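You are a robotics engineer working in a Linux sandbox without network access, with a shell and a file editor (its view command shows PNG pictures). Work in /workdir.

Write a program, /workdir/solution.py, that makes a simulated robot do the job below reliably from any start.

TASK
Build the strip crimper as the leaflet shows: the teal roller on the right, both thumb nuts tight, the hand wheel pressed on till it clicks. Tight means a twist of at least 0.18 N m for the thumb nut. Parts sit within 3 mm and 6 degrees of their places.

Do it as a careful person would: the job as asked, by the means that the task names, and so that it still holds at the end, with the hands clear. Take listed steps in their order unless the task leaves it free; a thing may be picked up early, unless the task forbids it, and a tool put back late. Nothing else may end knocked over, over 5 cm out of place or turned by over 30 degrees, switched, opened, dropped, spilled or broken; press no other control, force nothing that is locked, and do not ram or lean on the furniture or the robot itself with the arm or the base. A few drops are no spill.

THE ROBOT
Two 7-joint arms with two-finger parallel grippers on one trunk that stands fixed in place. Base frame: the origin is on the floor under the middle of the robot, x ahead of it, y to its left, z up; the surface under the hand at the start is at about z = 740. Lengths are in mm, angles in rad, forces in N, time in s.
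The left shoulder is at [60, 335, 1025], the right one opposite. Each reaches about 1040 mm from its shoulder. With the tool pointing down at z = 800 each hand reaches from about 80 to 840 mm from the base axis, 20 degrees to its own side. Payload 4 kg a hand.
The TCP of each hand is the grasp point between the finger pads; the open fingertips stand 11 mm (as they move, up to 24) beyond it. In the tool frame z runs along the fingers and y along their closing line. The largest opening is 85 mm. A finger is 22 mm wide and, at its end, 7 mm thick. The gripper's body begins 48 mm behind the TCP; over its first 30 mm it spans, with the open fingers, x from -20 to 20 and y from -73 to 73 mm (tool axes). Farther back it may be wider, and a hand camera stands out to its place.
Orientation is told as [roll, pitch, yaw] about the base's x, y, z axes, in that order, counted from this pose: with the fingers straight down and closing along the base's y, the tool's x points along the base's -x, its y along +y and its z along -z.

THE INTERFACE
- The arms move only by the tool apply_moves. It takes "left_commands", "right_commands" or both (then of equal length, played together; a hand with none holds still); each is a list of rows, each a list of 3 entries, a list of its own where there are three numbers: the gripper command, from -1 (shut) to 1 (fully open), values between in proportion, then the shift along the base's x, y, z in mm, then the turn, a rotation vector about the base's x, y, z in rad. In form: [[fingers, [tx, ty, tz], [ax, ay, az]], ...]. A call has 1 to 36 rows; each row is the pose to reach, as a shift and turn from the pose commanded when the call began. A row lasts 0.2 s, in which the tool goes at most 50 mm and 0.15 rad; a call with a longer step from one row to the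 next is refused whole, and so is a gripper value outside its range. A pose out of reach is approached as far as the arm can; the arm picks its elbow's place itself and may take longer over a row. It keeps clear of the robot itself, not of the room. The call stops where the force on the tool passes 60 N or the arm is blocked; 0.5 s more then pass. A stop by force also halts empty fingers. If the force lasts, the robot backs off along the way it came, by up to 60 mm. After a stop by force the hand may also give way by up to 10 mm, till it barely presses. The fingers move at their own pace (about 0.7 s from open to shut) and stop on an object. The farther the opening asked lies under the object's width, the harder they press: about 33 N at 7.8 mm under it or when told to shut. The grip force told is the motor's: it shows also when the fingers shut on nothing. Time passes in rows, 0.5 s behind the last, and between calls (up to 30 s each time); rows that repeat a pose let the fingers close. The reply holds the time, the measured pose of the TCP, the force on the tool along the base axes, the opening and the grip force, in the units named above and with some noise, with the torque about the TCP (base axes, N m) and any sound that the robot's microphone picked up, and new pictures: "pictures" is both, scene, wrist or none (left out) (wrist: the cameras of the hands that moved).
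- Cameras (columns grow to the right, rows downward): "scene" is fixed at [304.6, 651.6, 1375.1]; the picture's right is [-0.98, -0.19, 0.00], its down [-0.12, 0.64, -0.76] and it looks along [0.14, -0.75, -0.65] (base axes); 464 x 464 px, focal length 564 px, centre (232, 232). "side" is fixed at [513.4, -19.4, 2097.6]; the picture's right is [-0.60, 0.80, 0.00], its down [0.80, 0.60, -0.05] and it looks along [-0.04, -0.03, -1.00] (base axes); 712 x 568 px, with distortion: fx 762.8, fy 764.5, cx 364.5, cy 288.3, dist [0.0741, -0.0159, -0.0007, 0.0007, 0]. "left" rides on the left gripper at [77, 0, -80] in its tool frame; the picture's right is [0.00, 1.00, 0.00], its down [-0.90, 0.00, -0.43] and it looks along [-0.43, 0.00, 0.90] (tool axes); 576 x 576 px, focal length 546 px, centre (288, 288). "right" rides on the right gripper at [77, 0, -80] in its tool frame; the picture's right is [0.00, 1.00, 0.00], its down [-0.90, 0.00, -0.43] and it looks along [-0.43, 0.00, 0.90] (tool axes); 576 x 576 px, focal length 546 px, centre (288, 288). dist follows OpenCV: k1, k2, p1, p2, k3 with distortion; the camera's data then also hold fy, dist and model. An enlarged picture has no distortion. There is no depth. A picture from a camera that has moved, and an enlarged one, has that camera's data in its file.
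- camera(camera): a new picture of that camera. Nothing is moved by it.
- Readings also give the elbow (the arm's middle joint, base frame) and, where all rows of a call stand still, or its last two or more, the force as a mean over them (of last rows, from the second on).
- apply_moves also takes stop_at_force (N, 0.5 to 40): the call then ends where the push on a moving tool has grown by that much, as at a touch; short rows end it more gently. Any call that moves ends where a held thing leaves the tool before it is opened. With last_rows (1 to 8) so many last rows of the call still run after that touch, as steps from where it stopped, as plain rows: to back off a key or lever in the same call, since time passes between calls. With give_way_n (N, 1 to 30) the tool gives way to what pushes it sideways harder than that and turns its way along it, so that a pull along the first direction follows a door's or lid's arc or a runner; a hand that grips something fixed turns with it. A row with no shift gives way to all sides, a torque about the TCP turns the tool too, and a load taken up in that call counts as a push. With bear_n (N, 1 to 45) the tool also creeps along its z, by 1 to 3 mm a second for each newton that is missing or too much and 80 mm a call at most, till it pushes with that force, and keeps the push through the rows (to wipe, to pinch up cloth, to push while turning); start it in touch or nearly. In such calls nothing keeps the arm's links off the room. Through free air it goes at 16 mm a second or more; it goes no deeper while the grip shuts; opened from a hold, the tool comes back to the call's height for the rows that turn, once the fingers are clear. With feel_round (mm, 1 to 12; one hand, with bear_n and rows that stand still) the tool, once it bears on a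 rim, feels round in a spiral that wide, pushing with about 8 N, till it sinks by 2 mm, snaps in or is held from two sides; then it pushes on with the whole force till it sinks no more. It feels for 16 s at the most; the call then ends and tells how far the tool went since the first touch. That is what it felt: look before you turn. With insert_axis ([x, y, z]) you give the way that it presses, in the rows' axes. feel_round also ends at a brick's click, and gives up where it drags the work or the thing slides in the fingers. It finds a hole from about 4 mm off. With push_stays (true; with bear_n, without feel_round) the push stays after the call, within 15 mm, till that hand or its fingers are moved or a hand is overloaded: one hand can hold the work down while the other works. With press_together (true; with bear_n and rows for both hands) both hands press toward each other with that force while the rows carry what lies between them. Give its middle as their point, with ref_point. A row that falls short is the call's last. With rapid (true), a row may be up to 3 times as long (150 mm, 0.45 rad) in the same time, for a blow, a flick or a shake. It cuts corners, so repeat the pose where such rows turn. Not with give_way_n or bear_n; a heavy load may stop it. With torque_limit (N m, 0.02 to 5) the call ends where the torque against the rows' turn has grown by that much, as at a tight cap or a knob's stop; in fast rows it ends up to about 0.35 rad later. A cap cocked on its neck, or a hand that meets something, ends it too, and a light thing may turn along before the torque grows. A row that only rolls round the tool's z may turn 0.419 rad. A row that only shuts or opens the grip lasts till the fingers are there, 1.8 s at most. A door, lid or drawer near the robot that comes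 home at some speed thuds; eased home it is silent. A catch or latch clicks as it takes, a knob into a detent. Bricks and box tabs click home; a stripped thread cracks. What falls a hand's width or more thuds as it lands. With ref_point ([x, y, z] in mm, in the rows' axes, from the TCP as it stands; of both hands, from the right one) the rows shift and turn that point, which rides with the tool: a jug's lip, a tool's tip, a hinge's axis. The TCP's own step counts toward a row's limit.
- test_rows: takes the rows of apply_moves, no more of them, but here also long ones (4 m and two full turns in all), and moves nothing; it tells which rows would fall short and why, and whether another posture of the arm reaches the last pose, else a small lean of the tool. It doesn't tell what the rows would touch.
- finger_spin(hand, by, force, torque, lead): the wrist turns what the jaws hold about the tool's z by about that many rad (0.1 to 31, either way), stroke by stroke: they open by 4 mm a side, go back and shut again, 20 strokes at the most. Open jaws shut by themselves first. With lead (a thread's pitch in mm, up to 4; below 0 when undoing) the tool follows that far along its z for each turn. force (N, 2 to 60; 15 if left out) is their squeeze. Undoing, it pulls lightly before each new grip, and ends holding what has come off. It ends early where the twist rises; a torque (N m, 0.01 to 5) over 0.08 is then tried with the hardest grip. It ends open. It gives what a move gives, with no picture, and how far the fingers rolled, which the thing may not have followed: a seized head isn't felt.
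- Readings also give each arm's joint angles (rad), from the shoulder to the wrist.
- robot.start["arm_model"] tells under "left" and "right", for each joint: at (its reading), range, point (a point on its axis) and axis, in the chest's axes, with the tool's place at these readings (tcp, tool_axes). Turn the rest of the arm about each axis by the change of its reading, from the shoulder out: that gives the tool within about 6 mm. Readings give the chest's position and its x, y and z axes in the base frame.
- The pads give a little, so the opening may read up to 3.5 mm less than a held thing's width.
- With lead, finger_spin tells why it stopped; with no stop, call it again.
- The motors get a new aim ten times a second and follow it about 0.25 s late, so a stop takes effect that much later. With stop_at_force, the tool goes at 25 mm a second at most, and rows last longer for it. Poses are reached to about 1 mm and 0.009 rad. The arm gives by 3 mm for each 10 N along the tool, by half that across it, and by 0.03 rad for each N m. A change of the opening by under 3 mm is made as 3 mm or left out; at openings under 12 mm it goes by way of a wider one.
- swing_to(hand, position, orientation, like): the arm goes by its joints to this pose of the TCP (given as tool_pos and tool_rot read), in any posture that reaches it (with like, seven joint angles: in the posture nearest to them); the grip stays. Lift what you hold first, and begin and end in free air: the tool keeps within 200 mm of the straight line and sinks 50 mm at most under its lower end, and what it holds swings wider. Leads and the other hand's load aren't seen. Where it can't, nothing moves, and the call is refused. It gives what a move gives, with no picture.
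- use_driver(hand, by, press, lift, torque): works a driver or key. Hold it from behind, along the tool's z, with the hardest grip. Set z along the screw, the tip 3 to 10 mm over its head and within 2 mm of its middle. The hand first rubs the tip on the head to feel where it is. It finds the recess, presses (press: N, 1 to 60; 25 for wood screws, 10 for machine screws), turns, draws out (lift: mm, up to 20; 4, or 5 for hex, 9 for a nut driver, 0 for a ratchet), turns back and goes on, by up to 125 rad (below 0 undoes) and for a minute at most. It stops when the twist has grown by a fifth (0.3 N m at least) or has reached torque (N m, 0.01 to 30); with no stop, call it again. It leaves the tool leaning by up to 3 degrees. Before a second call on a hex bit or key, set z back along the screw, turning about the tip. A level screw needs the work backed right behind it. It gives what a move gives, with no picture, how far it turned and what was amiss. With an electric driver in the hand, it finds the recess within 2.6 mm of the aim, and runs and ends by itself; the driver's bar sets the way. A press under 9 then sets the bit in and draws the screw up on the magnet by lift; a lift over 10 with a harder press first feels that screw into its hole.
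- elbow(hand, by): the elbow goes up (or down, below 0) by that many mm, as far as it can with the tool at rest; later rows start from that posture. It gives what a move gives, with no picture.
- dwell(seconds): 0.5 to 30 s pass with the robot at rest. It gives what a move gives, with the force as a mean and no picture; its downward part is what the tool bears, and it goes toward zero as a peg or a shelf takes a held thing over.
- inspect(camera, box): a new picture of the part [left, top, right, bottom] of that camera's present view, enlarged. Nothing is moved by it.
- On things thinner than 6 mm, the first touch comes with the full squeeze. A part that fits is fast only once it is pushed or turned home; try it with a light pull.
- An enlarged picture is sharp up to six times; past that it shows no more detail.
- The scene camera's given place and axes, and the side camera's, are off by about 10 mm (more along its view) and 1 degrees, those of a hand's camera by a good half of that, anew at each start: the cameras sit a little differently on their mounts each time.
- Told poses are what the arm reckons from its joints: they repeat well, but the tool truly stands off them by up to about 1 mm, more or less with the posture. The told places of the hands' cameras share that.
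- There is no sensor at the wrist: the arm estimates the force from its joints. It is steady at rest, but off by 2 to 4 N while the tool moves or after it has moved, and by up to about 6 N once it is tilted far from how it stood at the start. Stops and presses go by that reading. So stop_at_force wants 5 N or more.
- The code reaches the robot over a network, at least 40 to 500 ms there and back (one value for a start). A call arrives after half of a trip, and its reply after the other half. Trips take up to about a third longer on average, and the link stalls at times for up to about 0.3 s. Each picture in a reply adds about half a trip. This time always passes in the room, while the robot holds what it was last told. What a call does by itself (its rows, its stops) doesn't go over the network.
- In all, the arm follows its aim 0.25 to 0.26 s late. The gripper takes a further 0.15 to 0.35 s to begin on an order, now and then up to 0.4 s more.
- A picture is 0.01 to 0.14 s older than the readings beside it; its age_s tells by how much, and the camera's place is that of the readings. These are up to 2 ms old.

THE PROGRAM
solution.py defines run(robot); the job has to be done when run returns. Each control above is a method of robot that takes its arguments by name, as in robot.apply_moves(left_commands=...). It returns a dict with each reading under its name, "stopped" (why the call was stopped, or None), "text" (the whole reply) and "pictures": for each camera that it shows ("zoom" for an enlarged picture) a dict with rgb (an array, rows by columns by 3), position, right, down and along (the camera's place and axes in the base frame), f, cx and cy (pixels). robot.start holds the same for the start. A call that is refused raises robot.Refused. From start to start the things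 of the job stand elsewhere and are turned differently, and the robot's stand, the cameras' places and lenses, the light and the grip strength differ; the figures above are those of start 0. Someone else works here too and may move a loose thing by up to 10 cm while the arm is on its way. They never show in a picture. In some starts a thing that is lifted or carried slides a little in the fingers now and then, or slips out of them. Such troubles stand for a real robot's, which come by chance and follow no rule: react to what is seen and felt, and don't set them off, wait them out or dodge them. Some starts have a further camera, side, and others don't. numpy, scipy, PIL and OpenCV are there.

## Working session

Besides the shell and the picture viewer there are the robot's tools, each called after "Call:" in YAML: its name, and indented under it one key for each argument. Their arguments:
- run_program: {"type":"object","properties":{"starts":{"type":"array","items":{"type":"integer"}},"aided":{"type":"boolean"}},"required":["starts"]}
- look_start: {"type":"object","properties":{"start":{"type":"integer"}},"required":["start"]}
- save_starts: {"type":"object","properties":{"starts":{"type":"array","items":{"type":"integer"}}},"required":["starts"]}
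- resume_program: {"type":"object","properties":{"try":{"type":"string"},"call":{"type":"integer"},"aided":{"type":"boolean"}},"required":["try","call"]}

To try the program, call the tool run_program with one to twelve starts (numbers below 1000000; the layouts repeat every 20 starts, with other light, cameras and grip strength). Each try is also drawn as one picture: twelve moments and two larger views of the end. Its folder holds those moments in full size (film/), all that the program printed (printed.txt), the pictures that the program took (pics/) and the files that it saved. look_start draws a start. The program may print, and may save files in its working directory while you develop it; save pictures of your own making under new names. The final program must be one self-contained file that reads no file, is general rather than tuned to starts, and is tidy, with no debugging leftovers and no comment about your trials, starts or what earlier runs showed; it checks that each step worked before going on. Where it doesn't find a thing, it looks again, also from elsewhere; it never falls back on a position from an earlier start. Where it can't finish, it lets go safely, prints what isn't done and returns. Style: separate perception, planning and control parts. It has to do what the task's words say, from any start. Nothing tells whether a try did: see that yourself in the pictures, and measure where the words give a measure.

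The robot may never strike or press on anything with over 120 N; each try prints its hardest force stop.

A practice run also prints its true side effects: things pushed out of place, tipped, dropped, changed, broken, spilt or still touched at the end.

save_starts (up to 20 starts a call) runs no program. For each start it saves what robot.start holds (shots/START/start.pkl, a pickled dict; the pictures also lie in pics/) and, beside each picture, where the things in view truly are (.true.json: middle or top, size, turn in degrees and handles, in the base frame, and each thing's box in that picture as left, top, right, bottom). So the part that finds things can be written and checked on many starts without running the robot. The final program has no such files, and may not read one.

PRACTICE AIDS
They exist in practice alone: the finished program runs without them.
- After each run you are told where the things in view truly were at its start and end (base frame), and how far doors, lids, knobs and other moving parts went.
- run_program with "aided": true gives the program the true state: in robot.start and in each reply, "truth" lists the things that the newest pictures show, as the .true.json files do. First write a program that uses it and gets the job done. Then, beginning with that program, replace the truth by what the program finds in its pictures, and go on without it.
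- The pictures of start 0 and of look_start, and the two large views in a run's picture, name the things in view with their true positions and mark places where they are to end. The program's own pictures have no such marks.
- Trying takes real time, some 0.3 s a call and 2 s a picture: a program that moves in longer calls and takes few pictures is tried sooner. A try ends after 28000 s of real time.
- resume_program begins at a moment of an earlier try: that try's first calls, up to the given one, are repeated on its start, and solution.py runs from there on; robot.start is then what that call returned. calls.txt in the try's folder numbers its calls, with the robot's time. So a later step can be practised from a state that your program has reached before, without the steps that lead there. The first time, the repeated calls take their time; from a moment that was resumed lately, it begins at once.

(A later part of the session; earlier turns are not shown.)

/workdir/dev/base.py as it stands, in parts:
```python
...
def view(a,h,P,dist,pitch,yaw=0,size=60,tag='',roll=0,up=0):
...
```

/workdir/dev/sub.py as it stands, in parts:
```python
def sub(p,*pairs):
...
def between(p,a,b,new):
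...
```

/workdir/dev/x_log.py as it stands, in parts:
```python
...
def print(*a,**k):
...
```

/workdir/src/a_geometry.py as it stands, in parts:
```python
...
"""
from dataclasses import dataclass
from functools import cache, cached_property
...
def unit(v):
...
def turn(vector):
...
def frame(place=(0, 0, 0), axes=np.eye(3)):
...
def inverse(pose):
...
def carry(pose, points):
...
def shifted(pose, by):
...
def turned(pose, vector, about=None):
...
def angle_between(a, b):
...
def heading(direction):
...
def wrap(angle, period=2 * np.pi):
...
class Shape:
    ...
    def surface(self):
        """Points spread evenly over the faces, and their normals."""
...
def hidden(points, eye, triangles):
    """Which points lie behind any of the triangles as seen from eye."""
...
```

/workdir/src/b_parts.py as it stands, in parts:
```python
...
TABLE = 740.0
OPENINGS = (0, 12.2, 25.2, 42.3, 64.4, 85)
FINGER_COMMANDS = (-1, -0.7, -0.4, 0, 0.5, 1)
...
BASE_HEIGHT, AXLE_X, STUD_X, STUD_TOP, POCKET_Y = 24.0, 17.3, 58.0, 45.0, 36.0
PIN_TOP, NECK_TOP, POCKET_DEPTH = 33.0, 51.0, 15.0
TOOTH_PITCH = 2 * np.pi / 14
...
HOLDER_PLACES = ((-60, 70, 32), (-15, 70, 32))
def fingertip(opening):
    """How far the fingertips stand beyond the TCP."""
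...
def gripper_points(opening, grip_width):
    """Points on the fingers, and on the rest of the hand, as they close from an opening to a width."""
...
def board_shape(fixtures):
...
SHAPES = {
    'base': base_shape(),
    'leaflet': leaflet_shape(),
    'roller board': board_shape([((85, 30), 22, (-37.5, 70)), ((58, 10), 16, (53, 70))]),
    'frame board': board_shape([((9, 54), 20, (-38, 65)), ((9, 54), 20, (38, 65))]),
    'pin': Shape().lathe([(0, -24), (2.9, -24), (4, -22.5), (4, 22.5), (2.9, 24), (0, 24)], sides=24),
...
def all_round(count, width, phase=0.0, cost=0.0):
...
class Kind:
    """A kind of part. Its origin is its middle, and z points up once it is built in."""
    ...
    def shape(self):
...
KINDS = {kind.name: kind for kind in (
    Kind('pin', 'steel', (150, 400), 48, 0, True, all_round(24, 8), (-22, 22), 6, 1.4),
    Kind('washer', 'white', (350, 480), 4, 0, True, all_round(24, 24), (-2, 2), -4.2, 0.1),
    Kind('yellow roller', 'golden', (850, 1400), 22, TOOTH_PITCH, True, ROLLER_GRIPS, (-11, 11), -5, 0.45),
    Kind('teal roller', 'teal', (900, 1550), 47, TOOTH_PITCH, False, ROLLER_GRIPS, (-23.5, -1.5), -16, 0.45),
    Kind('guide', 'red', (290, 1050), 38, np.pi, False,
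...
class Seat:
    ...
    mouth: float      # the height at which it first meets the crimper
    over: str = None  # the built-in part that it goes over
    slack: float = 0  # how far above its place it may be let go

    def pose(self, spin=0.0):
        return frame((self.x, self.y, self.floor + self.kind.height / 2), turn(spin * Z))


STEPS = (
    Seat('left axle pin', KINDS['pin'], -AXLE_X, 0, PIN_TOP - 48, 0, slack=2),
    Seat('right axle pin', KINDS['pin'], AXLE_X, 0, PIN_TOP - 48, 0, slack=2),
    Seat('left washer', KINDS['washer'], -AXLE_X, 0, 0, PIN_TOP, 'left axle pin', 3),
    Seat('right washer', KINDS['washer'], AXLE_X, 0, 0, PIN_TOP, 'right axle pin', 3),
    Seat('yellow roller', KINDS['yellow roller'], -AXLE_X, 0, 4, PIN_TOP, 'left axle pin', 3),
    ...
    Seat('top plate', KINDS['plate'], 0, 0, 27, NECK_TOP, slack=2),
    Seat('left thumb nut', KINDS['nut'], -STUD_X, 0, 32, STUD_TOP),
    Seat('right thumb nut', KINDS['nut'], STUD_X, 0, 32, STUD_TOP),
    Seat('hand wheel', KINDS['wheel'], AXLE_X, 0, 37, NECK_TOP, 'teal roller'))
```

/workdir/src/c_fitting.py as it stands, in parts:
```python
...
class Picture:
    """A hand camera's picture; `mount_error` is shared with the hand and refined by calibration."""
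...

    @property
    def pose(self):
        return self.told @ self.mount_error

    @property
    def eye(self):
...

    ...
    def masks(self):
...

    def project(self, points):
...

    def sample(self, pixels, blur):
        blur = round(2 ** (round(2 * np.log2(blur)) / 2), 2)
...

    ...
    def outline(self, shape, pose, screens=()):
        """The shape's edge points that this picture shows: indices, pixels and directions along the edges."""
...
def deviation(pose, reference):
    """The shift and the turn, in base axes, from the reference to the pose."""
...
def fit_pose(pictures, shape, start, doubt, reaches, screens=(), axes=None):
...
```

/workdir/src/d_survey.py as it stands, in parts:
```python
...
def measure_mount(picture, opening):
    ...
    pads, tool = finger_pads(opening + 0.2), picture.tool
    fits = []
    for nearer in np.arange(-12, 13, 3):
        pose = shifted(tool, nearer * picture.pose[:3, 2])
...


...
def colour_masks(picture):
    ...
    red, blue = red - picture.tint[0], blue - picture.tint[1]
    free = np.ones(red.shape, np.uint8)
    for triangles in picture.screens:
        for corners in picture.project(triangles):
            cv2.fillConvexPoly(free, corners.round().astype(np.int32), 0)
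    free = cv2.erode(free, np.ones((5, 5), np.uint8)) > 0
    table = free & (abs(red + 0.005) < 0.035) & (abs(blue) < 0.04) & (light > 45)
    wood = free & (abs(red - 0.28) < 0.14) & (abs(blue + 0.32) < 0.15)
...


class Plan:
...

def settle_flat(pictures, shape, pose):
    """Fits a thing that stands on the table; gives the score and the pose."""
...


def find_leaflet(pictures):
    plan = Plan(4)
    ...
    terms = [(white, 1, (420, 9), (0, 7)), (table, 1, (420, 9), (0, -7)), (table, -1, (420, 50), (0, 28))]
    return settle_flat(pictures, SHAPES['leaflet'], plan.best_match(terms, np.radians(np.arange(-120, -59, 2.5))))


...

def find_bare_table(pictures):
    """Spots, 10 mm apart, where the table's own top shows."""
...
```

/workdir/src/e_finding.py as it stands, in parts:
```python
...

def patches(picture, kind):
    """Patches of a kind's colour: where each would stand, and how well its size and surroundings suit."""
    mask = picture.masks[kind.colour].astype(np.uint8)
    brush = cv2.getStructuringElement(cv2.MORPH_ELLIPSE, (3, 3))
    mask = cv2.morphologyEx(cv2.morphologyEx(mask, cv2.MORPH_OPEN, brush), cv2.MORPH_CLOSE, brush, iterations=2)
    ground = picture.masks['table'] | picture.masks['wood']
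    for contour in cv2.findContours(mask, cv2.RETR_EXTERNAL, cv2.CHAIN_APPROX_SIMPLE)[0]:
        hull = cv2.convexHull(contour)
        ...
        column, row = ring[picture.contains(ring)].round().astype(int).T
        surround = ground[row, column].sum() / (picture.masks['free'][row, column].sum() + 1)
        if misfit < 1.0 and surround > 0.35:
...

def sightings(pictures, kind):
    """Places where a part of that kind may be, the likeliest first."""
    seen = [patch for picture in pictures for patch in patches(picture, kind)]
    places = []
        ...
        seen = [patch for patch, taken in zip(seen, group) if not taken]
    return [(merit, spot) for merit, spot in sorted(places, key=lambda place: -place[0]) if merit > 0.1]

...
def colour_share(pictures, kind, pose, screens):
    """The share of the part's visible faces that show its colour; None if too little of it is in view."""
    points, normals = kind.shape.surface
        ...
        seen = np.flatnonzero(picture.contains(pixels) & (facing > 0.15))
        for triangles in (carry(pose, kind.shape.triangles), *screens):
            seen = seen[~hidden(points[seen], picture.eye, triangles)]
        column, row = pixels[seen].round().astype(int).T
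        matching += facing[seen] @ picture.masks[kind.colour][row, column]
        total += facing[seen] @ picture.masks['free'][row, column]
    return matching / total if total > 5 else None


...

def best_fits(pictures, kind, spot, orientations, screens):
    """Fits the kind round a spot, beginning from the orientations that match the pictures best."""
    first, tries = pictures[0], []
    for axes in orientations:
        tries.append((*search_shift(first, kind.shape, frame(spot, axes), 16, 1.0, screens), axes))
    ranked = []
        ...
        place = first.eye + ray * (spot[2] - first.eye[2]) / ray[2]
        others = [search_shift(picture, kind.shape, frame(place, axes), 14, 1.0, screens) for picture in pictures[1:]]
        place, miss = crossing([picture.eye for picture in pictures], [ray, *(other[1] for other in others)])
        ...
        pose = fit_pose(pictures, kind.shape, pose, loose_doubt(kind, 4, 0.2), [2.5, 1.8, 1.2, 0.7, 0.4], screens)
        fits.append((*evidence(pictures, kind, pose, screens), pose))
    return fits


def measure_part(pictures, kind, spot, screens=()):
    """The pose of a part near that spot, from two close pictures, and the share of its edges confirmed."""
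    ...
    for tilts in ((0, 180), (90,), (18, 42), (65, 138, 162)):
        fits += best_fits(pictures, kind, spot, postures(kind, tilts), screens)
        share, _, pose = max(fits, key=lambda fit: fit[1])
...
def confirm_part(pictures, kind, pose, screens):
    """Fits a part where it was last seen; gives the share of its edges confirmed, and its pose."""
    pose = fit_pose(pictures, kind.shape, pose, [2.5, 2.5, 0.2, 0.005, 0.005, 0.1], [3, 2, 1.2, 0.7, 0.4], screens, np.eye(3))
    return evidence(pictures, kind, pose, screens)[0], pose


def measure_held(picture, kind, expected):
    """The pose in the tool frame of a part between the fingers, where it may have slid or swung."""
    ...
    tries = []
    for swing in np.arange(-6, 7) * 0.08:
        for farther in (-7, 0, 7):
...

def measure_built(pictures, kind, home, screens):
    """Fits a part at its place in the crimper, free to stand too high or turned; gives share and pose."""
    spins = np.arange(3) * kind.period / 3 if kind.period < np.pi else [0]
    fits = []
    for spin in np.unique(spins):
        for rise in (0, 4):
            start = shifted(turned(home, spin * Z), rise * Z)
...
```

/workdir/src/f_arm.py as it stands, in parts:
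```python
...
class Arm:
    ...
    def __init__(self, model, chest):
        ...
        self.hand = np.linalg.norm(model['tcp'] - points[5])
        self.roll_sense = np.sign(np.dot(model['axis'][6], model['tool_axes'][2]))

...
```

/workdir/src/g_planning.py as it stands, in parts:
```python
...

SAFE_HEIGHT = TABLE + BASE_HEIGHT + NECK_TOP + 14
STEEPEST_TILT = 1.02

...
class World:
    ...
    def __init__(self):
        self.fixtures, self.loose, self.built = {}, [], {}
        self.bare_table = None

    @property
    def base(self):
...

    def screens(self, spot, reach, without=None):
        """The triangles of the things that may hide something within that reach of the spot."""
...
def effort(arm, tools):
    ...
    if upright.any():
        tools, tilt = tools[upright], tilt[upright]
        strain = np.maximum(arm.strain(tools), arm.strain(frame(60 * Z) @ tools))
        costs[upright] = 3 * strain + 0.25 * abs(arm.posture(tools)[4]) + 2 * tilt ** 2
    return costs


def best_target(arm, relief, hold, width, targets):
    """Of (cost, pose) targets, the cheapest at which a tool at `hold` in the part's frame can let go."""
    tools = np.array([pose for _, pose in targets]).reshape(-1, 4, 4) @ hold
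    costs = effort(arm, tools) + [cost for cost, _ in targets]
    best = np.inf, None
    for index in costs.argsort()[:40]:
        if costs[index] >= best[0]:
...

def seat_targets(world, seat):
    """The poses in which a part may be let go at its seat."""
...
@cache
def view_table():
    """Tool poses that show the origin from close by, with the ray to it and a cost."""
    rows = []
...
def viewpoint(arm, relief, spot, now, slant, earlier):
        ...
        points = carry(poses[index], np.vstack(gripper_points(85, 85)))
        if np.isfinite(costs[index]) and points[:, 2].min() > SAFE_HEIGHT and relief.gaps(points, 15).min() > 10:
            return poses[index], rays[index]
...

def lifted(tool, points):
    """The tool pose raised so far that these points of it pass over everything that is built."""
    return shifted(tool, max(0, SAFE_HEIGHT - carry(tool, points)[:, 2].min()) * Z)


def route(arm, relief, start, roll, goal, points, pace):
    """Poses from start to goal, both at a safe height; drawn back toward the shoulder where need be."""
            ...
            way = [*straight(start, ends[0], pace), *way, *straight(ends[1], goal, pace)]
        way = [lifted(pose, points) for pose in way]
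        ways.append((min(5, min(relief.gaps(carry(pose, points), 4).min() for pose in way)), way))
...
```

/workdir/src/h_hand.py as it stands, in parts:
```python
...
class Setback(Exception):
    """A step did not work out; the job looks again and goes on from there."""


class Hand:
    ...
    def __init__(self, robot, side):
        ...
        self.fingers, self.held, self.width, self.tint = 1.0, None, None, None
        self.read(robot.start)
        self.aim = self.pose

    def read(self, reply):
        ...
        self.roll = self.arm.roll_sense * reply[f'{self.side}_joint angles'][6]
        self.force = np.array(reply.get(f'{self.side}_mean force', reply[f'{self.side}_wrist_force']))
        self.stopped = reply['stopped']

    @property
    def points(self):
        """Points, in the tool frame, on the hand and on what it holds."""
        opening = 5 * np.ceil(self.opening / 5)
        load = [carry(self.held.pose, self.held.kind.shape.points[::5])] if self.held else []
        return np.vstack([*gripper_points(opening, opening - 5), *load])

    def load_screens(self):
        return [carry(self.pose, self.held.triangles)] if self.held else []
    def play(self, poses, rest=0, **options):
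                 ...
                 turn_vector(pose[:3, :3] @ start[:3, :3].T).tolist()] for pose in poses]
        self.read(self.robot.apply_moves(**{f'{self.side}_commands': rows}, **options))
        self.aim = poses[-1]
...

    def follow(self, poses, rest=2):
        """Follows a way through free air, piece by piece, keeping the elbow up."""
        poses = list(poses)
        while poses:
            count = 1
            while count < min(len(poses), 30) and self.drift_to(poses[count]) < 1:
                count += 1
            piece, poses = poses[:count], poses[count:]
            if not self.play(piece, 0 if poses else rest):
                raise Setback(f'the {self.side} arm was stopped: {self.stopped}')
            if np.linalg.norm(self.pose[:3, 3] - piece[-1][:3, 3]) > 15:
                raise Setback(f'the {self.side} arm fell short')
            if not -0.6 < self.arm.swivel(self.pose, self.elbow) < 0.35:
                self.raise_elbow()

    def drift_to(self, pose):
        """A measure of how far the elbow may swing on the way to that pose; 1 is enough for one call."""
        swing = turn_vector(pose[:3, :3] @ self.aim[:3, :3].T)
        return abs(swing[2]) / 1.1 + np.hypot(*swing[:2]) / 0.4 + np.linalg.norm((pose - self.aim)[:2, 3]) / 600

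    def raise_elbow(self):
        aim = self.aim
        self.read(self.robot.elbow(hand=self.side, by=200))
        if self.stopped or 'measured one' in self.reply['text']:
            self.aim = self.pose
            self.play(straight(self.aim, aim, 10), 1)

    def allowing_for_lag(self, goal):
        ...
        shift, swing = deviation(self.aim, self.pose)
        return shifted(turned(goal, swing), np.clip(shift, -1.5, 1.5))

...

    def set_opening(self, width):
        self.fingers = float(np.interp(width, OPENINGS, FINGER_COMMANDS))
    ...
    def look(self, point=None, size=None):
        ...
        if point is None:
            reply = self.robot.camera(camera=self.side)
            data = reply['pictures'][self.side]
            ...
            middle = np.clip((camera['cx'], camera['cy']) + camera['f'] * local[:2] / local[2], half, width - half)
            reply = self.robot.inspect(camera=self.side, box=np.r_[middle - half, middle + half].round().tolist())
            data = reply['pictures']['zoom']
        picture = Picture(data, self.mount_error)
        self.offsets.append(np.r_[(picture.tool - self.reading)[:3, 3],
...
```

View /workdir/dev/m.png

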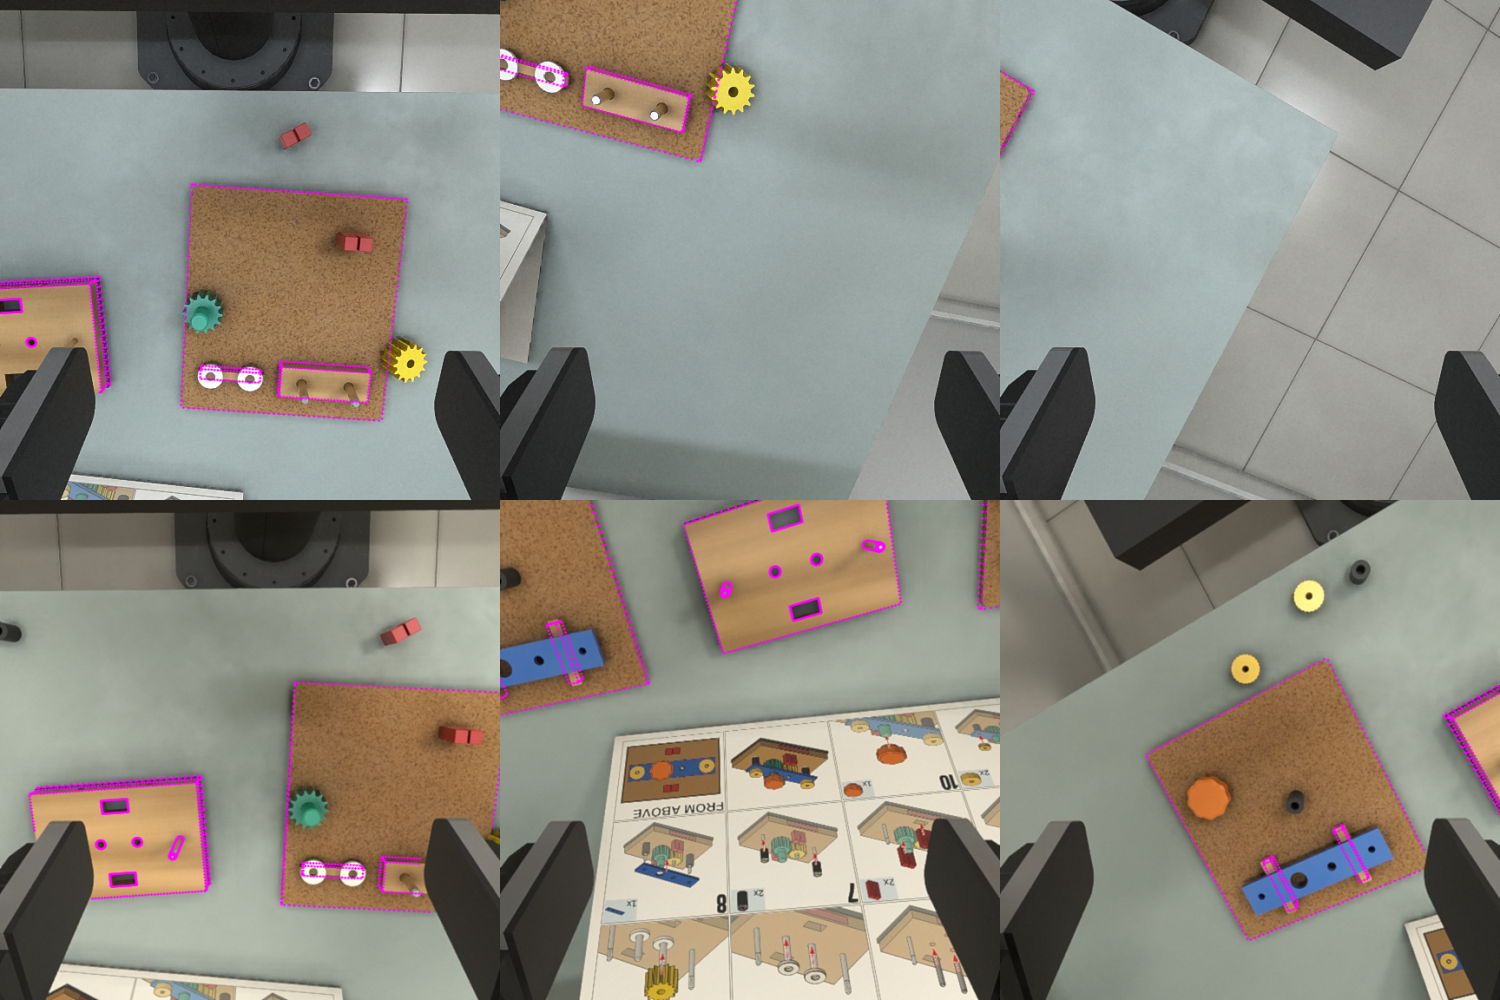

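```bash
cd /workdir && cp -r src dev/src_old && python - <<'E'
import sys; sys.path.insert(0,'dev')
from sub import *
# ---- parts
sub('src/b_parts.py',
("    'roller board': board_shape(","    'board': board_shape([]),\n    'roller board': board_shape("),
("    over: str = None  # the built-in part that it goes over\n    slack: float = 0  # how far above its place it may be let go\n",
 "    slack: float = 0  # how far above its place it may be let go\n    catch: float = 0  # how far above its place it rests until it is screwed or pressed on\n"),
("PIN_TOP, 'left axle pin', 3)","PIN_TOP, slack=3)"),("PIN_TOP, 'right axle pin', 3)","PIN_TOP, slack=3)"),
("0, 32, STUD_TOP),","0, 32, STUD_TOP, slack=1, catch=6.5),"),
("AXLE_X, 0, 37, NECK_TOP, 'teal roller'))","AXLE_X, 0, 41, NECK_TOP, slack=2, catch=1.5))"),
("""    def pose(self, spin=0.0):
        return frame((self.x, self.y, self.floor + self.kind.height / 2), turn(spin * Z))""",
"""    def pose(self, spin=0.0, rise=0.0):
        return frame((self.x, self.y, self.floor + self.kind.height / 2 + rise), turn(spin * Z))"""),
("    Kind('washer', 'white', (350, 480), 4, 0, True, all_round(24, 24), (-2, 2), -4.2, 0.1),","    Kind('washer', 'white', (350, 480), 4, 0, True, all_round(24, 24), (-2, 2), -4.0, 0),"),
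)
sub('src/c_fitting.py',("from_x","from_x")) if False else None
# ---- survey
between('src/d_survey.py','def settle_flat','def find_leaflet','''def settle_flat(pictures, shape, poses, screens=()):
    """Fits a thing that stands on the table, from several starts; gives the best score and pose."""
    fits = [(0.0, poses[0])]
    for pose in poses:
        showing = [picture for picture in pictures if len(picture.outline(shape, pose)[0]) > 15]
        if showing:
            pose = fit_pose(showing, shape, pose, [8, 8, 0.3, 0.001, 0.001, 0.1], [8, 5, 3, 2], screens)
            fits.append((edge_score(showing, shape, pose, 1.5, screens), pose))
    return max(fits, key=lambda fit: fit[0])


def round_about(pose):
    return [pose @ frame(step) for step in (0 * X, 9 * X, -9 * X, 9 * Y, -9 * Y)]


''')
between('src/d_survey.py',"    return settle_flat(pictures, SHAPES['leaflet']",'def find_bare_table','''    pose = plan.best_match(terms, np.radians(np.arange(-120, -59, 2.5)))
    return settle_flat(pictures, SHAPES['leaflet'], round_about(pose))


def find_slabs(pictures, built):
    """The two cork boards and the base, as the largest patches of wood colour: a score and a pose by name."""
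    plan = Plan(4)
    wood, table = plan.shares(pictures, ('wood', 'table'), TABLE + 12)
    cover = np.clip(wood - table, -1, 1)
    poses = []
    for size in ((200, 220), (200, 220), (160, 110)):
        poses.append(plan.best_match([(cover, 1, size, (0, 0))], np.radians(np.arange(-178, 0, 4))))
        local = carry(inverse(poses[-1]), plan.spots(TABLE))
        cover[(abs(local[..., :2]) < np.array(size) / 2 + 3).all(-1)] = -1
    boards = []
    for pose in poses[:2]:
        _, pose = settle_flat(pictures, SHAPES['board'], round_about(pose) + round_about(turned(pose, np.pi / 2 * Z)))
        boards.append([settle_flat(pictures, SHAPES[name], [pose, turned(pose, np.pi * Z)])
                       for name in ('roller board', 'frame board')])
    (_, frames), (rollers, _) = sorted(boards, key=lambda fits: fits[0][0] - fits[1][0])
    base = shifted(poses[2], BASE_HEIGHT * Z)
    return {'roller board': rollers, 'frame board': frames,
            'base': settle_flat(pictures, SHAPES['base'], round_about(base), [carry(base, part) for part in built])}


''')
sub('src/d_survey.py',("""    free = np.ones(red.shape, np.uint8)
    for triangles in picture.screens:
        for corners in picture.project(triangles):
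            cv2.fillConvexPoly(free, corners.round().astype(np.int32), 0)
    free = cv2.erode(free, np.ones((5, 5), np.uint8)) > 0
""","    free = ~picture.silhouette(picture.screens)\n"))
sub('src/c_fitting.py',('''    def sample(self, pixels, blur):''','''    def silhouette(self, solids):
        """The pixels on or just beside any of these sets of triangles."""
        covered = np.zeros(self.rgb.shape[:2], np.uint8)
        for triangles in solids:
            for corners in self.project(triangles):
                cv2.fillConvexPoly(covered, corners.round().astype(np.int32), 1)
        return cv2.dilate(covered, np.ones((5, 5), np.uint8)) > 0

    def sample(self, pixels, blur):'''))
# ---- finding
sub('src/e_finding.py',
('''def patches(picture, kind):
    """Patches of a kind's colour: where each would stand, and how well its size and surroundings suit."""
    mask = picture.masks[kind.colour].astype(np.uint8)
''','''def patches(picture, kind, known):
    """Unexplained patches of a kind's colour: where each would stand, and how well its size and surroundings suit."""
    explained = picture.silhouette(known)
    mask = (picture.masks[kind.colour] & ~explained).astype(np.uint8)
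'''),
("ground = picture.masks['table'] | picture.masks['wood']\n","ground = picture.masks['table'] | picture.masks['wood'] | explained\n"),
("surround = ground[row, column].sum() / (picture.masks['free'][row, column].sum() + 1)","free = picture.masks['free'][row, column]\n        surround = ground[row, column][free].sum() / (free.sum() + 1)"),
("def sightings(pictures, kind):","def sightings(pictures, kind, known):"),("patches(picture, kind)]","patches(picture, kind, known)]"),
("    return [(merit, spot) for merit, spot in sorted(places, key=lambda place: -place[0]) if merit > 0.1]","    return [spot for merit, spot in sorted(places, key=lambda place: -place[0]) if merit > 0.04]"),
("    first, tries = pictures[0], []\n","    first, span, tries = pictures[0], view_size(kind) / 5, []\n"),
("frame(spot, axes), 16, 1.0","frame(spot, axes), span, 1.0"),("frame(place, axes), 14, 1.0","frame(place, axes), span, 1.0"),
("        fits.append((*evidence(pictures, kind, pose, screens), pose))\n    return fits",
 "        if plausible(pictures, kind, pose, screens, relief):\n            fits.append((*evidence(pictures, kind, pose, screens), pose))\n    return fits"),
("def best_fits(pictures, kind, spot, orientations, screens):",'''def plausible(pictures, kind, pose, screens, relief):
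    """Whether a part could be there: in sight, in its colour, and not sunk into anything."""
    points = carry(pose, kind.shape.surface[0])
    return (points[:, 2].min() > TABLE - 3 and np.median(relief.gaps(points, 0)) > -1
            and colour_share(pictures, kind, pose, screens) > 0.12)


def best_fits(pictures, kind, spot, orientations, screens, relief):'''),
("def measure_part(pictures, kind, spot, screens=()):","def measure_part(pictures, kind, spot, screens, relief):"),
("    fits = []\n    for tilts in","    fits = [(0.0, -np.inf, frame(spot))]\n    for tilts in"),
("postures(kind, tilts), screens)","postures(kind, tilts), screens, relief)"),
('"""The share of the part\'s visible faces that show its colour; None if too little of it is in view."""','"""The share of the part\'s faces that show its colour; faces behind other things count half."""'),
("""        for triangles in (carry(pose, kind.shape.triangles), *screens):
            seen = seen[~hidden(points[seen], picture.eye, triangles)]
        column, row = pixels[seen].round().astype(int).T
        matching += facing[seen] @ picture.masks[kind.colour][row, column]
        total += facing[seen] @ picture.masks['free'][row, column]
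    return matching / total if total > 5 else None
""","""        seen = seen[~hidden(points[seen], picture.eye, carry(pose, kind.shape.triangles))]
        total += facing[seen].sum() / 2
        for triangles in (*picture.screens, *screens):
            seen = seen[~hidden(points[seen], picture.eye, triangles)]
        column, row = pixels[seen].round().astype(int).T
        matching += facing[seen] @ picture.masks[kind.colour][row, column]
        total += facing[seen].sum() / 2
    return matching / (total + 1)
"""),
('"""Fits a part where it was last seen; gives the share of its edges confirmed, and its pose."""\n    pose = fit_pose(pictures, kind.shape, pose, [2.5',
 '"""Fits a part where it was last seen; gives the share of its edges that the last picture confirms, and its pose."""\n    pose = fit_pose(pictures, kind.shape, pose, [2.5'),
("    return evidence(pictures, kind, pose, screens)[0], pose\n\n\ndef measure_held","    return evidence(pictures[-1:], kind, pose, screens)[0], pose\n\n\ndef measure_held"),
("def measure_held(picture, kind, expected):","def measure_held(picture, kind, expected, greatest_swing):"),
("for swing in np.arange(-6, 7) * 0.08:","for swing in np.arange(-greatest_swing, greatest_swing + 0.01, 0.08):"),
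("def measure_built(pictures, kind, home, screens):","def measure_built(pictures, kind, home, screens, rises):"),
("for rise in (0, 4):","for rise in rises:"),
("    spins = np.arange(3) * kind.period / 3 if kind.period < np.pi else [0]","    spins = np.arange(4) * kind.period / 4 if kind.period < np.pi else [0]"),
)
# ---- arm
sub('src/f_arm.py',("        self.roll_sense =","        self.failed_poses = []\n        self.roll_sense ="))
# ---- planning
sub('src/g_planning.py',
("SAFE_HEIGHT = TABLE + BASE_HEIGHT + NECK_TOP + 14\n","CARRY_HEIGHT = TABLE + BASE_HEIGHT + NECK_TOP + 14\nFREE_HEIGHT = CARRY_HEIGHT + 22\n"),
("        self.bare_table = None\n","        self.bare_table = None\n        self.reliefs = {}\n"),
("    def screens(self, spot",'''    def relief(self, without=None):
        key = np.round([thing.pose[:3] * (100, 100, 100, 2) for thing in self.things(without)]).tobytes()
        if key not in self.reliefs:
            self.reliefs = {**dict(list(self.reliefs.items())[-3:]), key: Relief(self, without)}
        return self.reliefs[key]

    def home(self, seat, spin=0.0):
        """A part's pose at its seat: upright, and straight under the point where it enters."""
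        mouth = carry(self.base, (seat.x, seat.y, seat.mouth))
        return frame(mouth + (seat.pose()[2, 3] - seat.mouth) * Z, turn((heading(self.base[:, 0]) + spin) * Z))

    def screens(self, spot'''),
("arm.strain(frame(60 * Z) @ tools))","arm.strain(frame(80 * Z) @ tools))"),
("+ 2 * tilt ** 2\n    return costs","""+ 2 * tilt ** 2
    for pose in arm.failed_poses:
        near = np.linalg.norm(tools[:, :3, 3] - pose[:3, 3], axis=1) < 25
        costs += 6 * (near & ((tools[:, :3, :3] * pose[:3, :3]).sum((1, 2)) > 1 + 2 * np.cos(0.5)))
    return costs"""),
("        tools, tilt = tools[upright], tilt[upright]\n        strain = np.maximum(arm.strain(tools), arm.strain(frame(80 * Z) @ tools))\n        costs[upright] = 3 * strain + 0.25 * abs(arm.posture(tools)[4]) + 2 * tilt ** 2",
 "        poses = tools[upright]\n        strain = np.maximum(arm.strain(poses), arm.strain(frame(80 * Z) @ poses))\n        costs[upright] = 3 * strain + 0.25 * abs(arm.posture(poses)[4]) + 2 * tilt[upright] ** 2"),
('''    """Of (cost, pose) targets, the cheapest at which a tool at `hold` in the part's frame can let go."""
''','''    """Of the (cost, pose) pairs that `targets` gives, the cheapest at which a tool at `hold` on the part can let go."""
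    targets = targets(hold)
'''),
("for index in costs.argsort()[:40]:","for index in costs.argsort()[:80]:"),
("points[:, 2].min() > SAFE_HEIGHT and","points[:, 2].min() > FREE_HEIGHT and"),
('''def lifted(tool, points):
    """The tool pose raised so far that these points of it pass over everything that is built."""
    return shifted(tool, max(0, SAFE_HEIGHT - carry(tool, points)[:, 2].min()) * Z)''','''def lifted(tool, points, height):
    """The tool pose raised so far that these points of it are above that height."""
    return shifted(tool, max(0, height - carry(tool, points)[:, 2].min()) * Z)'''),
("def route(arm, relief, start, roll, goal, points, pace):","def route(arm, relief, start, roll, goal, points, height, pace):"),
("lifted(pose, points) for pose in way","lifted(pose, points, height) for pose in way"),
)
between('src/g_planning.py','def seat_targets','@cache\ndef view_table','''def seat_targets(world, seat, leeway=0.0):
    """For any hold, the poses in which a part may be let go at its seat."""
    kind, phase = seat.kind, 0.0
    if kind.name == 'teal roller':
        phase = TOOTH_PITCH / 2 - heading(world.built['yellow roller'].pose[:, 0])
    period = kind.period or np.pi / 12
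    targets = [(5 * extra, world.base @ seat.pose(spin, seat.catch + seat.slack + extra))
               for spin in phase + period * np.arange(round(2 * np.pi / period)) for extra in {0, leeway}]
    return lambda hold: targets


def free_spots(world, relief, arm, kind, near):
    """Level spots with room for a part, well within the arm's reach, each with a cost."""
    room = 20 + 10 * int(np.linalg.norm(kind.shape.points, axis=1).max() / 10)
    table = np.c_[world.bare_table, np.full(len(world.bare_table), TABLE)]
    table = table[(table[:, 0] > table[:, 0].min() + 60 + room) & (abs(table[:, 1]) < 450)]
    steps = np.arange(room - 100, 101 - room, 10)
    cork = np.stack(np.meshgrid(steps, steps, [8]), -1).reshape(-1, 3)
    spots = np.vstack([table, *(carry(world.fixtures[name], cork) for name in ('roller board', 'frame board'))])
    spots = spots[relief.gaps(spots, room) > -1]
    reach = np.linalg.norm((spots - arm.shoulder)[:, :2], axis=1)
    costs = (np.linalg.norm((spots - near)[:, :2], axis=1) / 150 + ((reach - 440) / 90) ** 2
             + 1.5 * (relief.gaps(spots, 60) < -12) + 1.5 * (relief.gaps(spots, 110) < -70))
    chosen = []
    for index in costs.argsort():
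        if len(chosen) < 6 and all(np.linalg.norm(spots[index] - other) > 60 for _, other in chosen):
            chosen.append((costs[index], spots[index]))
    return chosen


def table_targets(world, relief, arm, kind, near):
    """For any hold, poses to set a part down in: best upright, else on its side across the arm's reach."""
    spots = free_spots(world, relief, arm, kind, near)

    def targets(hold):
        closing = unit(hold[:3, 1] * (1, 1, 0))
        ways = [(0, np.eye(3), np.arange(16) * np.pi / 8), (30, turn(np.pi * X), np.arange(8) * np.pi / 4)]
        if kind.height > 10:
            ways += [(15, np.array([Z, side, np.cross(Z, side)]), np.pi / 2 + np.array([0, np.pi]))
                     for side in (closing, -closing)]
        found = []
        for way_cost, axes, yaws in ways:
            height = -(kind.shape.points @ axes[2]).min()
            for cost, spot in spots:
                for rotation in turn(np.outer(yaws + heading(spot - arm.shoulder), Z)):
                    found += [(way_cost + cost + 2 * drop, frame(spot + (height + drop) * Z, rotation @ axes))
                              for drop in (0, 2, 5)]
        return found
    return targets


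def best_station(arm, relief, spot, now, opening):
    """The cost and the pose for the tool pointing straight down with its TCP at that spot."""
    tools = np.array([frame(spot, tool_axes(yaw)) for yaw in np.arange(24) * np.pi / 12])
    costs = effort(arm, tools) + 0.3 * np.arccos(np.clip(tools[:, :3, 0] @ now[:3, 0], -1, 1))
    costs += [relief.crowding(tool, opening, opening) for tool in tools]
    return costs.min(), tools[costs.argmin()]


''')
# ---- hand
sub('src/h_hand.py',
("        self.read(robot.start)\n","        self.clicked = False\n        self.read(robot.start)\n"),
("        self.force = np.array(reply.get(f'{self.side}_mean force', reply[f'{self.side}_wrist_force']))\n        self.stopped = reply['stopped']\n",
'''        self.stopped = reply['stopped']
        self.clicked |= any(line.startswith('heard') and ('snap' in line or 'click' in line)
                            for line in reply['text'].splitlines())

    def call(self, control, **arguments):
        try:
            return getattr(self.robot, control)(**arguments)
        except self.robot.Refused as refusal:
            raise Setback(f'the robot refused a call: {refusal}') from refusal
'''),
("self.read(self.robot.apply_moves(**{f'{self.side}_commands': rows}, **options))","self.read(self.call('apply_moves', **{f'{self.side}_commands': rows}, **options))"),
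("self.read(self.robot.elbow(hand=self.side, by=200))","self.read(self.call('elbow', hand=self.side, by=200))"),
("self.robot.camera(camera=self.side)","self.call('camera', camera=self.side)"),
("self.robot.inspect(camera=self.side, box","self.call('inspect', camera=self.side, box"),
("Picture(data, self.mount_error)","Picture(data, self.mount_error, self.tint)"),
("np.clip(shift, -1.5, 1.5)","np.clip(shift, -2, 2)"),
('''    def load_screens(self):''','''    @property
    def safe_height(self):
        return CARRY_HEIGHT if self.held else FREE_HEIGHT

    def load_screens(self):'''),
)
between('src/h_hand.py','    def follow(','    def drift_to','''    def follow(self, poses, rest=2):
        """Follows a way through free air, piece by piece, keeping the elbow up."""
        poses, goal = list(poses), poses[-1]
        while poses:
            count = 1
            while count < min(len(poses), 30) and self.drift_to(poses[count]) < 1:
                count += 1
            piece, poses = poses[:count], poses[count:]
            self.play_freely(piece, 0 if poses else rest)
            if not -0.6 < self.arm.swivel(self.pose, self.elbow) < 0.35:
                self.raise_elbow()
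        if self.off_aim(1.8, 0.025):
            self.aim = self.pose
            self.play_freely(straight(self.aim, goal, 10), 2)

    def play_freely(self, poses, rest):
        if not self.play(poses, rest):
            raise Setback(f'the {self.side} arm was stopped: {self.stopped}')
        if self.off_aim(18, 0.3):
            self.aim = self.pose
            raise Setback(f'the {self.side} arm fell short')

    def off_aim(self, distance, angle):
        return (np.linalg.norm(deviation(self.aim, self.pose), axis=1) > (distance, angle)).any()

''')
sub('src/h_hand.py',('''    def set_opening(''','''    def feel_round(self):
        """Bears down lightly and feels round in a small spiral until the held part sinks."""
        self.play([self.aim], 2, bear_n=10, feel_round=2.5, insert_axis=[0, 0, -1])
        self.aim = self.pose

    def spin(self, by, torque):
        """Turns a nut by strokes, following its thread; true if the torque was reached."""
        self.read(self.call('finger_spin', hand=self.side, by=by, force=15, torque=torque, lead=float(np.sign(by))))
        self.aim, self.fingers = self.pose, float(np.interp(self.opening, OPENINGS, FINGER_COMMANDS))
        return 'torque asked for' in (self.stopped or '')

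    def set_opening('''))
E
git init -q . 2>/dev/null; rm -rf .git; cat > src/i_rig.py <<'E'
# =============================================================================
# Control: getting about with two arms, and looking round
# =============================================================================

PARKED = (380, 380, 1060), 0.6, 0
SURVEY_VIEWS = (((380, 50, 1090), 0, 0.3), ((520, 50, 1090), 0, 0), ((520, 220, 1090), 0.2, 0),
                ((380, 220, 1090), 0.2, 0.3), ((380, 370, 1090), 0.5, 0.3), ((520, 370, 1090), 0.5, 0))
SURVEY_OFFSETS = np.array([[0, 0, 0], [-25, -45, -40], [-25, 45, -40], [0, 130, 0], [-60, -80, -70]])
SEARCH_ORDER = ('teal roller', 'plate', 'guide', 'wheel', 'yellow roller', 'nut', 'washer', 'spacer', 'pin')
SURE = 0.38


class Rig:
    """Both arms. One works while the other is parked."""

    def __init__(self, robot, world):
        self.world = world
        self.hands = [Hand(robot, side) for side in ('left', 'right')]
        self.working = min(self.hands, key=lambda hand: abs(hand.pose[1, 3]))

    @property
    def holder(self):
        return next((hand for hand in self.hands if hand.held), None)

    def rise(self, hand):
        goal = lifted(hand.aim, hand.points, hand.safe_height)
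        if goal[2, 3] > hand.aim[2, 3] + 1:
            hand.follow(straight(hand.aim, goal, 8 if hand.held else 15), 1)

    def travel(self, hand, goal):
        """Goes at a safe height to the goal, or to the place above it, with the other hand out of the way."""
        if hand is not self.working:
            self.park(self.working)
            self.working = hand
        self.rise(hand)
        points, height = hand.points, hand.safe_height
        hand.follow(route(hand.arm, self.world.relief(), hand.aim, hand.roll, lifted(goal, points, height),
                          points, height, 25 if hand.held else 38))

    def go_to_station(self, hand, place, yaw, pitch):
        outward = hand.arm.outward
        self.travel(hand, frame(np.array(place) * (1, outward, 1), tool_axes(outward * yaw, pitch * Y)))

    def park(self, hand):
        self.working = hand
        self.go_to_station(hand, *PARKED)


class Scout:
    """Uses the hand cameras to keep the world up to date."""

    def __init__(self, rig, world):
        self.rig, self.world = rig, world
        self.surveys = 0
        self.false_sightings = []

    def calibrate(self):
        """Measures how each hand's camera sits on its mount."""
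        for hand in sorted(self.rig.hands, key=lambda hand: hand is self.rig.working):
            self.rig.park(hand)
            fits = []
            for opening in (60, 45, 70, 52):
                hand.set_opening(opening)
                fits.append(measure_mount(hand.look(carry(hand.pose, (0, 0, 4)), opening + 35), hand.opening))
                if fits[-1][1] > 0.75:
                    break
                self.rig.go_to_station(hand, (330 + 2 * opening, 500 - 3 * opening, 1060), 0.4, 0)
            error, score = max(fits, key=lambda fit: fit[1])
            if score < 0.5:
                raise Setback(f'the {hand.side} camera does not show the fingers clearly')
            hand.mount_error[:] = error
            self.rig.park(hand)

    def survey(self):
        """Looks over the whole table, each time from other places, and measures the parts not yet known."""
        offset = SURVEY_OFFSETS[self.surveys % len(SURVEY_OFFSETS)]
        self.surveys += 1
        pictures = []
        for hand in sorted(self.rig.hands, key=lambda hand: hand is not self.rig.working):
            self.open_wide(hand)
            own = []
            for place, yaw, pitch in SURVEY_VIEWS:
                self.rig.go_to_station(hand, place + offset, yaw, pitch)
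                own.append(hand.look())
                own[-1].screens += hand.load_screens()
            hand.tint = table_tint(own) if hand.tint is None else hand.tint
            for picture in own:
                picture.tint = hand.tint
            pictures += own
        self.map_table(pictures)
        self.take_stock(pictures)

    def open_wide(self, hand):
        if not hand.held and hand.opening < 80:
            self.rig.rise(hand)
            hand.set_opening(85)

    def map_table(self, pictures):
        world, known = self.world, [part.triangles for part in self.world.parts()]
        found = {name: settle_flat(pictures, SHAPES[name], [pose], known) for name, pose in world.fixtures.items()}
        if found.get('leaflet', [0])[0] < 0.5:
            found['leaflet'] = find_leaflet(pictures)
        for picture in pictures:
            picture.screens.append(Thing('leaflet', found['leaflet'][1]).triangles)
            picture.masks = colour_masks(picture)
        if len(found) == 1 or min(score for score, _ in found.values()) < 0.5:
            for name, fit in find_slabs(pictures, [part.triangles for part in world.built.values()]).items():
                found[name] = max(found.get(name, fit), fit, key=lambda fit: fit[0])
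        for name, (score, pose) in found.items():
            if score < (0.5 if name == 'base' else 0.35):
                raise Setback(f'the {name} was not found')
        for name, (_, pose) in found.items():
            if name not in world.fixtures or np.linalg.norm((pose - world.fixtures[name])[:2, 3]) > 3:
                world.loose = []
            world.fixtures[name] = pose
        world.bare_table = find_bare_table(pictures)

    def take_stock(self, pictures):
        world = self.world
        for name in SEARCH_ORDER:
            missing = self.missing(name)
            if missing <= 0:
                continue
            spots = sightings(pictures, KINDS[name], [part.triangles for part in world.parts()])
            if name == 'pin':
                spots = [*carry(world.fixtures['roller board'], HOLDER_PLACES), *spots]
            spots = [spot for spot in spots if world.relief().gaps(spot, 0) > -120]
            spots.sort(key=lambda spot: sum(other == name and np.linalg.norm(spot - where) < 12
                                            for other, where in self.false_sightings))
            for spot in spots[:missing + 4]:
                if self.missing(name) and not world.near(name, spot, 9) and not self.examine(KINDS[name], spot):
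                    self.false_sightings.append((name, spot))

    def missing(self, name):
        """How many parts of that name are not accounted for."""
        known = [*self.world.parts(), *(hand.held for hand in self.rig.hands if hand.held)]
        return sum(seat.kind.name == name for seat in STEPS) - sum(part.name == name for part in known)

    def close_views(self, spot, size):
        """Enlarged pictures of a spot from two sides."""
        hands = [hand for hand in self.rig.hands if not hand.held]
        hand = min(hands, key=lambda hand: np.linalg.norm(spot - hand.arm.shoulder) - 60 * (hand is self.rig.working))
        self.open_wide(hand)
        pictures, rays = [], []
        for slant in (0.33, 0.65):
            pose, ray = viewpoint(hand.arm, self.world.relief(), spot, hand.aim, slant, rays)
            if pose is None:
                return []
            self.rig.travel(hand, pose)
            pictures.append(hand.look(spot, size))
            rays.append(ray)
        return pictures

    def examine(self, kind, spot):
        """Measures a part near that spot and notes it as loose; None if there is none."""
        world, pictures = self.world, self.close_views(spot, view_size(kind))
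        if not pictures:
            return None
        share, pose = measure_part(pictures, kind, spot, world.screens(spot, 15), world.relief())
        if share < SURE or world.near(kind.name, pose[:3, 3], 4):
            return None
        world.loose.append(Thing(kind.name, settled(kind, pose)))
        return world.loose[-1]

    def locate_base(self, pictures, **options):
        world = self.world
        share, pose = measure_base(pictures, world.base, [part.triangles for part in world.parts()], **options)
        if share < 0.5:
            raise Lost('the base is no longer where it was')
        world.fixtures['base'] = pose
E
cat > src/j_handling.py <<'E'
# =============================================================================
# Control: picking parts up and setting them down
# =============================================================================

class Handler:
    def __init__(self, rig, scout, world):
        self.rig, self.scout, self.world = rig, scout, world

    def fetch(self, seat):
        """Picks up a part for the seat, with a grip fit to build it in or else to turn it over."""
        world = self.world
        parts = [part for part in world.loose if part.kind is seat.kind]
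        if not parts:
            raise Lost(f'no {seat.kind.name} was found')
        for direct in (True, False):
            plans = []
            for part in parts:
                relief = world.relief(part)
                for hand in self.rig.hands:
                    targets = (seat_targets(world, seat) if direct else
                               table_targets(world, relief, hand.arm, part.kind, part.place))
                    grip = best_grip(hand.arm, relief, part, targets, seat.kind.lean if direct else np.pi)
                    if grip:
                        plans.append((grip.cost + 0.5 * (hand is not self.rig.working), hand, part, grip))
            if plans:
                _, hand, part, grip = min(plans, key=lambda plan: plan[0])
                with shunning(hand.arm, part.pose @ grip.pose):
                    self.pick(hand, part, grip)
                return
        world.loose.remove(parts[0])
        raise Lost(f'the {seat.kind.name} cannot be gripped where it lies')

    def approach(self, hand, part, grip):
        """Brings the open fingers just short of the part, looking twice on the way; gives the part's pose."""
        kind, pictures = part.kind, []
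        pose = shifted(part.pose, (self.world.relief(part).resting(part) - part.pose)[:3, 3] / 2)
        screens = self.world.screens(part.place, 40, part)
        goal = pose @ grip.pose
        standoff = (carry(inverse(goal) @ pose, kind.shape.points)[:, 2].min() - fingertip(grip.opening) - 8) * goal[:3, 2]
        self.rig.travel(hand, shifted(goal, standoff + 45 * Z))
        hand.set_opening(grip.opening)
        for nearer in (False, True):
            if nearer and not hand.feel(shifted(pose @ grip.pose, standoff), 5, 10):
                raise Setback(f'something is in the way of the {kind.name}')
            pictures.append(hand.look(pose[:3, 3], view_size(kind) * 0.8))
            share, pose = confirm_part(pictures, kind, pose, screens)
            if share < 0.33 or np.linalg.norm(pose[:3, 3] - part.place) > 6:
                self.world.loose.remove(part)
                raise Lost(f'the {kind.name} is no longer where it was')
        return pose

    def pick(self, hand, part, grip):
        kind, pose = part.kind, self.approach(hand, part, grip)
        self.world.loose.remove(part)
        goal = pose @ grip.pose
        grazing = self.world.relief().gaps(carry(goal, gripper_points(grip.opening, grip.width)[0]), 0).min() < 1.3
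        if not hand.feel(hand.allowing_for_lag(shifted(goal, -4 * grazing * Z)), 1 if grazing else 2):
            hand.play([shifted(hand.aim, 1.2 * Z)], 1)
        if np.linalg.norm((hand.pose - goal)[:3, 3]) > 4.5:
            raise Lost(f'the fingers met something beside the {kind.name}')
        held = inverse(upended(kind, inverse(pose) @ hand.pose))
        held[1, 3] = 0
        if not hand.take(Thing(kind.name, held), grip.width):
            raise Lost(f'the fingers missed the {kind.name}')
        self.rig.rise(hand)
        self.check_hold(hand)

    def check_hold(self, hand):
        """Measures how the part sits between the fingers; gives the picture."""
        kind = hand.held.kind
        if not hand.holds():
            raise Lost(f'the {kind.name} slipped out of the fingers')
        picture = hand.look(carry(hand.pose, hand.held.place), view_size(kind) * 0.8)
        for greatest_swing in (0.48, 1.6):
            share, pose = measure_held(picture, kind, hand.held.pose, greatest_swing)
            if share > 0.28:
                hand.held.pose = pose
                break
        return picture

    def target_for(self, hand, targets):
        return best_target(hand.arm, self.world.relief(), inverse(hand.held.pose), hand.width, targets)[1]

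    def set_down(self, hand):
        """Sets the held part on a free spot, and measures it there."""
        kind, world = hand.held.kind, self.world
        target = self.target_for(hand, table_targets(world, world.relief(), hand.arm, kind, hand.pose[:3, 3]))
        if target is None:
            raise Setback(f'there is no place to set the {kind.name} down')
        with shunning(hand.arm, target @ inverse(hand.held.pose)):
            self.rig.travel(hand, target @ inverse(hand.held.pose))
            self.check_hold(hand)
            goal = target @ inverse(hand.held.pose)
            if not hand.feel(shifted(goal, 6 * Z), 4, 8):
                raise Setback(f'the spot for the {kind.name} is not free')
        hand.feel(hand.allowing_for_lag(shifted(goal, -9 * Z)), 0.7, 5)
        hand.let_go()
        if not self.scout.examine(kind, target[:3, 3]):
            raise Lost(f'the {kind.name} is not where it was set down')
E
cat > src/k_job.py <<'E'
# =============================================================================
# Control: the job
# =============================================================================

ATTEMPTS = 9
NUT_TORQUE = 0.3
PRESS_FORCES = (30, 39)


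class Job:
    def __init__(self, robot):
        self.world = World()
        self.rig = Rig(robot, self.world)
        self.scout = Scout(self.rig, self.world)
        self.handler = Handler(self.rig, self.scout, self.world)
        self.to_do = list(STEPS)
        self.stale = True

    # ------------------------------------------------------------- putting a part on its seat

    def bring(self, seat):
        """Gets a part onto its seat, setting it down and gripping it anew as often as that takes."""
        for _ in range(7):
            if not self.rig.holder:
                if self.adopt(seat):
                    return
                self.handler.fetch(seat)
            hand = self.rig.holder
            fit = angle_between(hand.held.pose[:3, 2], -Z) < seat.kind.lean + 0.35
            target = self.handler.target_for(hand, seat_targets(self.world, seat, 2.5)) if fit else None
            if target is None:
                self.handler.set_down(hand)
                continue
            with shunning(hand.arm, target @ inverse(hand.held.pose)):
                if self.mount(hand, seat, heading((inverse(self.world.base) @ target)[:, 0])):
                    return
        raise Setback(f'no good grip on the {seat.kind.name} was found')

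    def mount(self, hand, seat, spin):
        """Lowers the held part onto its seat and lets go; false if it has shifted too much for the plan."""
        depth, planned = seat.mouth - seat.floor, hand.held.pose

        def tool_at(rise):
            return shifted(self.world.home(seat, spin) @ inverse(hand.held.pose), rise * Z)

        def rise_left():
            return (hand.pose - tool_at(0))[2, 3]

        def views():
            pictures = [self.handler.check_hold(hand), hand.look()]
            for picture in pictures:
                picture.screens += hand.load_screens()
            return pictures

        self.rig.travel(hand, tool_at(depth + 10))
        far = views()[1:]
        self.scout.locate_base(far)
        if (np.linalg.norm(deviation(hand.held.pose, planned), axis=1) > (5, 0.15)).any():
            return False
        for attempt in range(3):
            hand.feel(tool_at(depth + 7), 4, 10)
            hand.play([hand.aim], 1)
            self.scout.locate_base(far + views(), reaches=(1.5, 0.8, 0.5, 0.3))
            hand.play(straight(hand.aim, hand.allowing_for_lag(tool_at(depth + 2.5)), 1.5), 2)
            hand.feel(hand.allowing_for_lag(tool_at(seat.catch - 3)))
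            low_enough = seat.catch + seat.slack + 1.5
            if hand.holds() and rise_left() > low_enough:
                hand.feel_round()
                hand.feel(shifted(hand.aim, -max(1, rise_left() - seat.catch + 3) * Z))
            if not hand.holds() or rise_left() < low_enough:
                break
            hand.follow(straight(hand.aim, shifted(hand.aim, (depth + 12 - rise_left()) * Z), 3))
            if seat.kind.name == 'teal roller':
                spin += (-1) ** attempt * (attempt + 1) * TOOTH_PITCH / 5
        else:
            self.handler.set_down(hand)
            raise Setback(f'the {seat.label} does not go home')
        hand.let_go()
        self.verify(hand, seat, spin)
        return True

    def verify(self, hand, seat, spin=0.0):
        """Checks in pictures that a part sits on its seat, and notes it as built in."""
        world, kind = self.world, seat.kind
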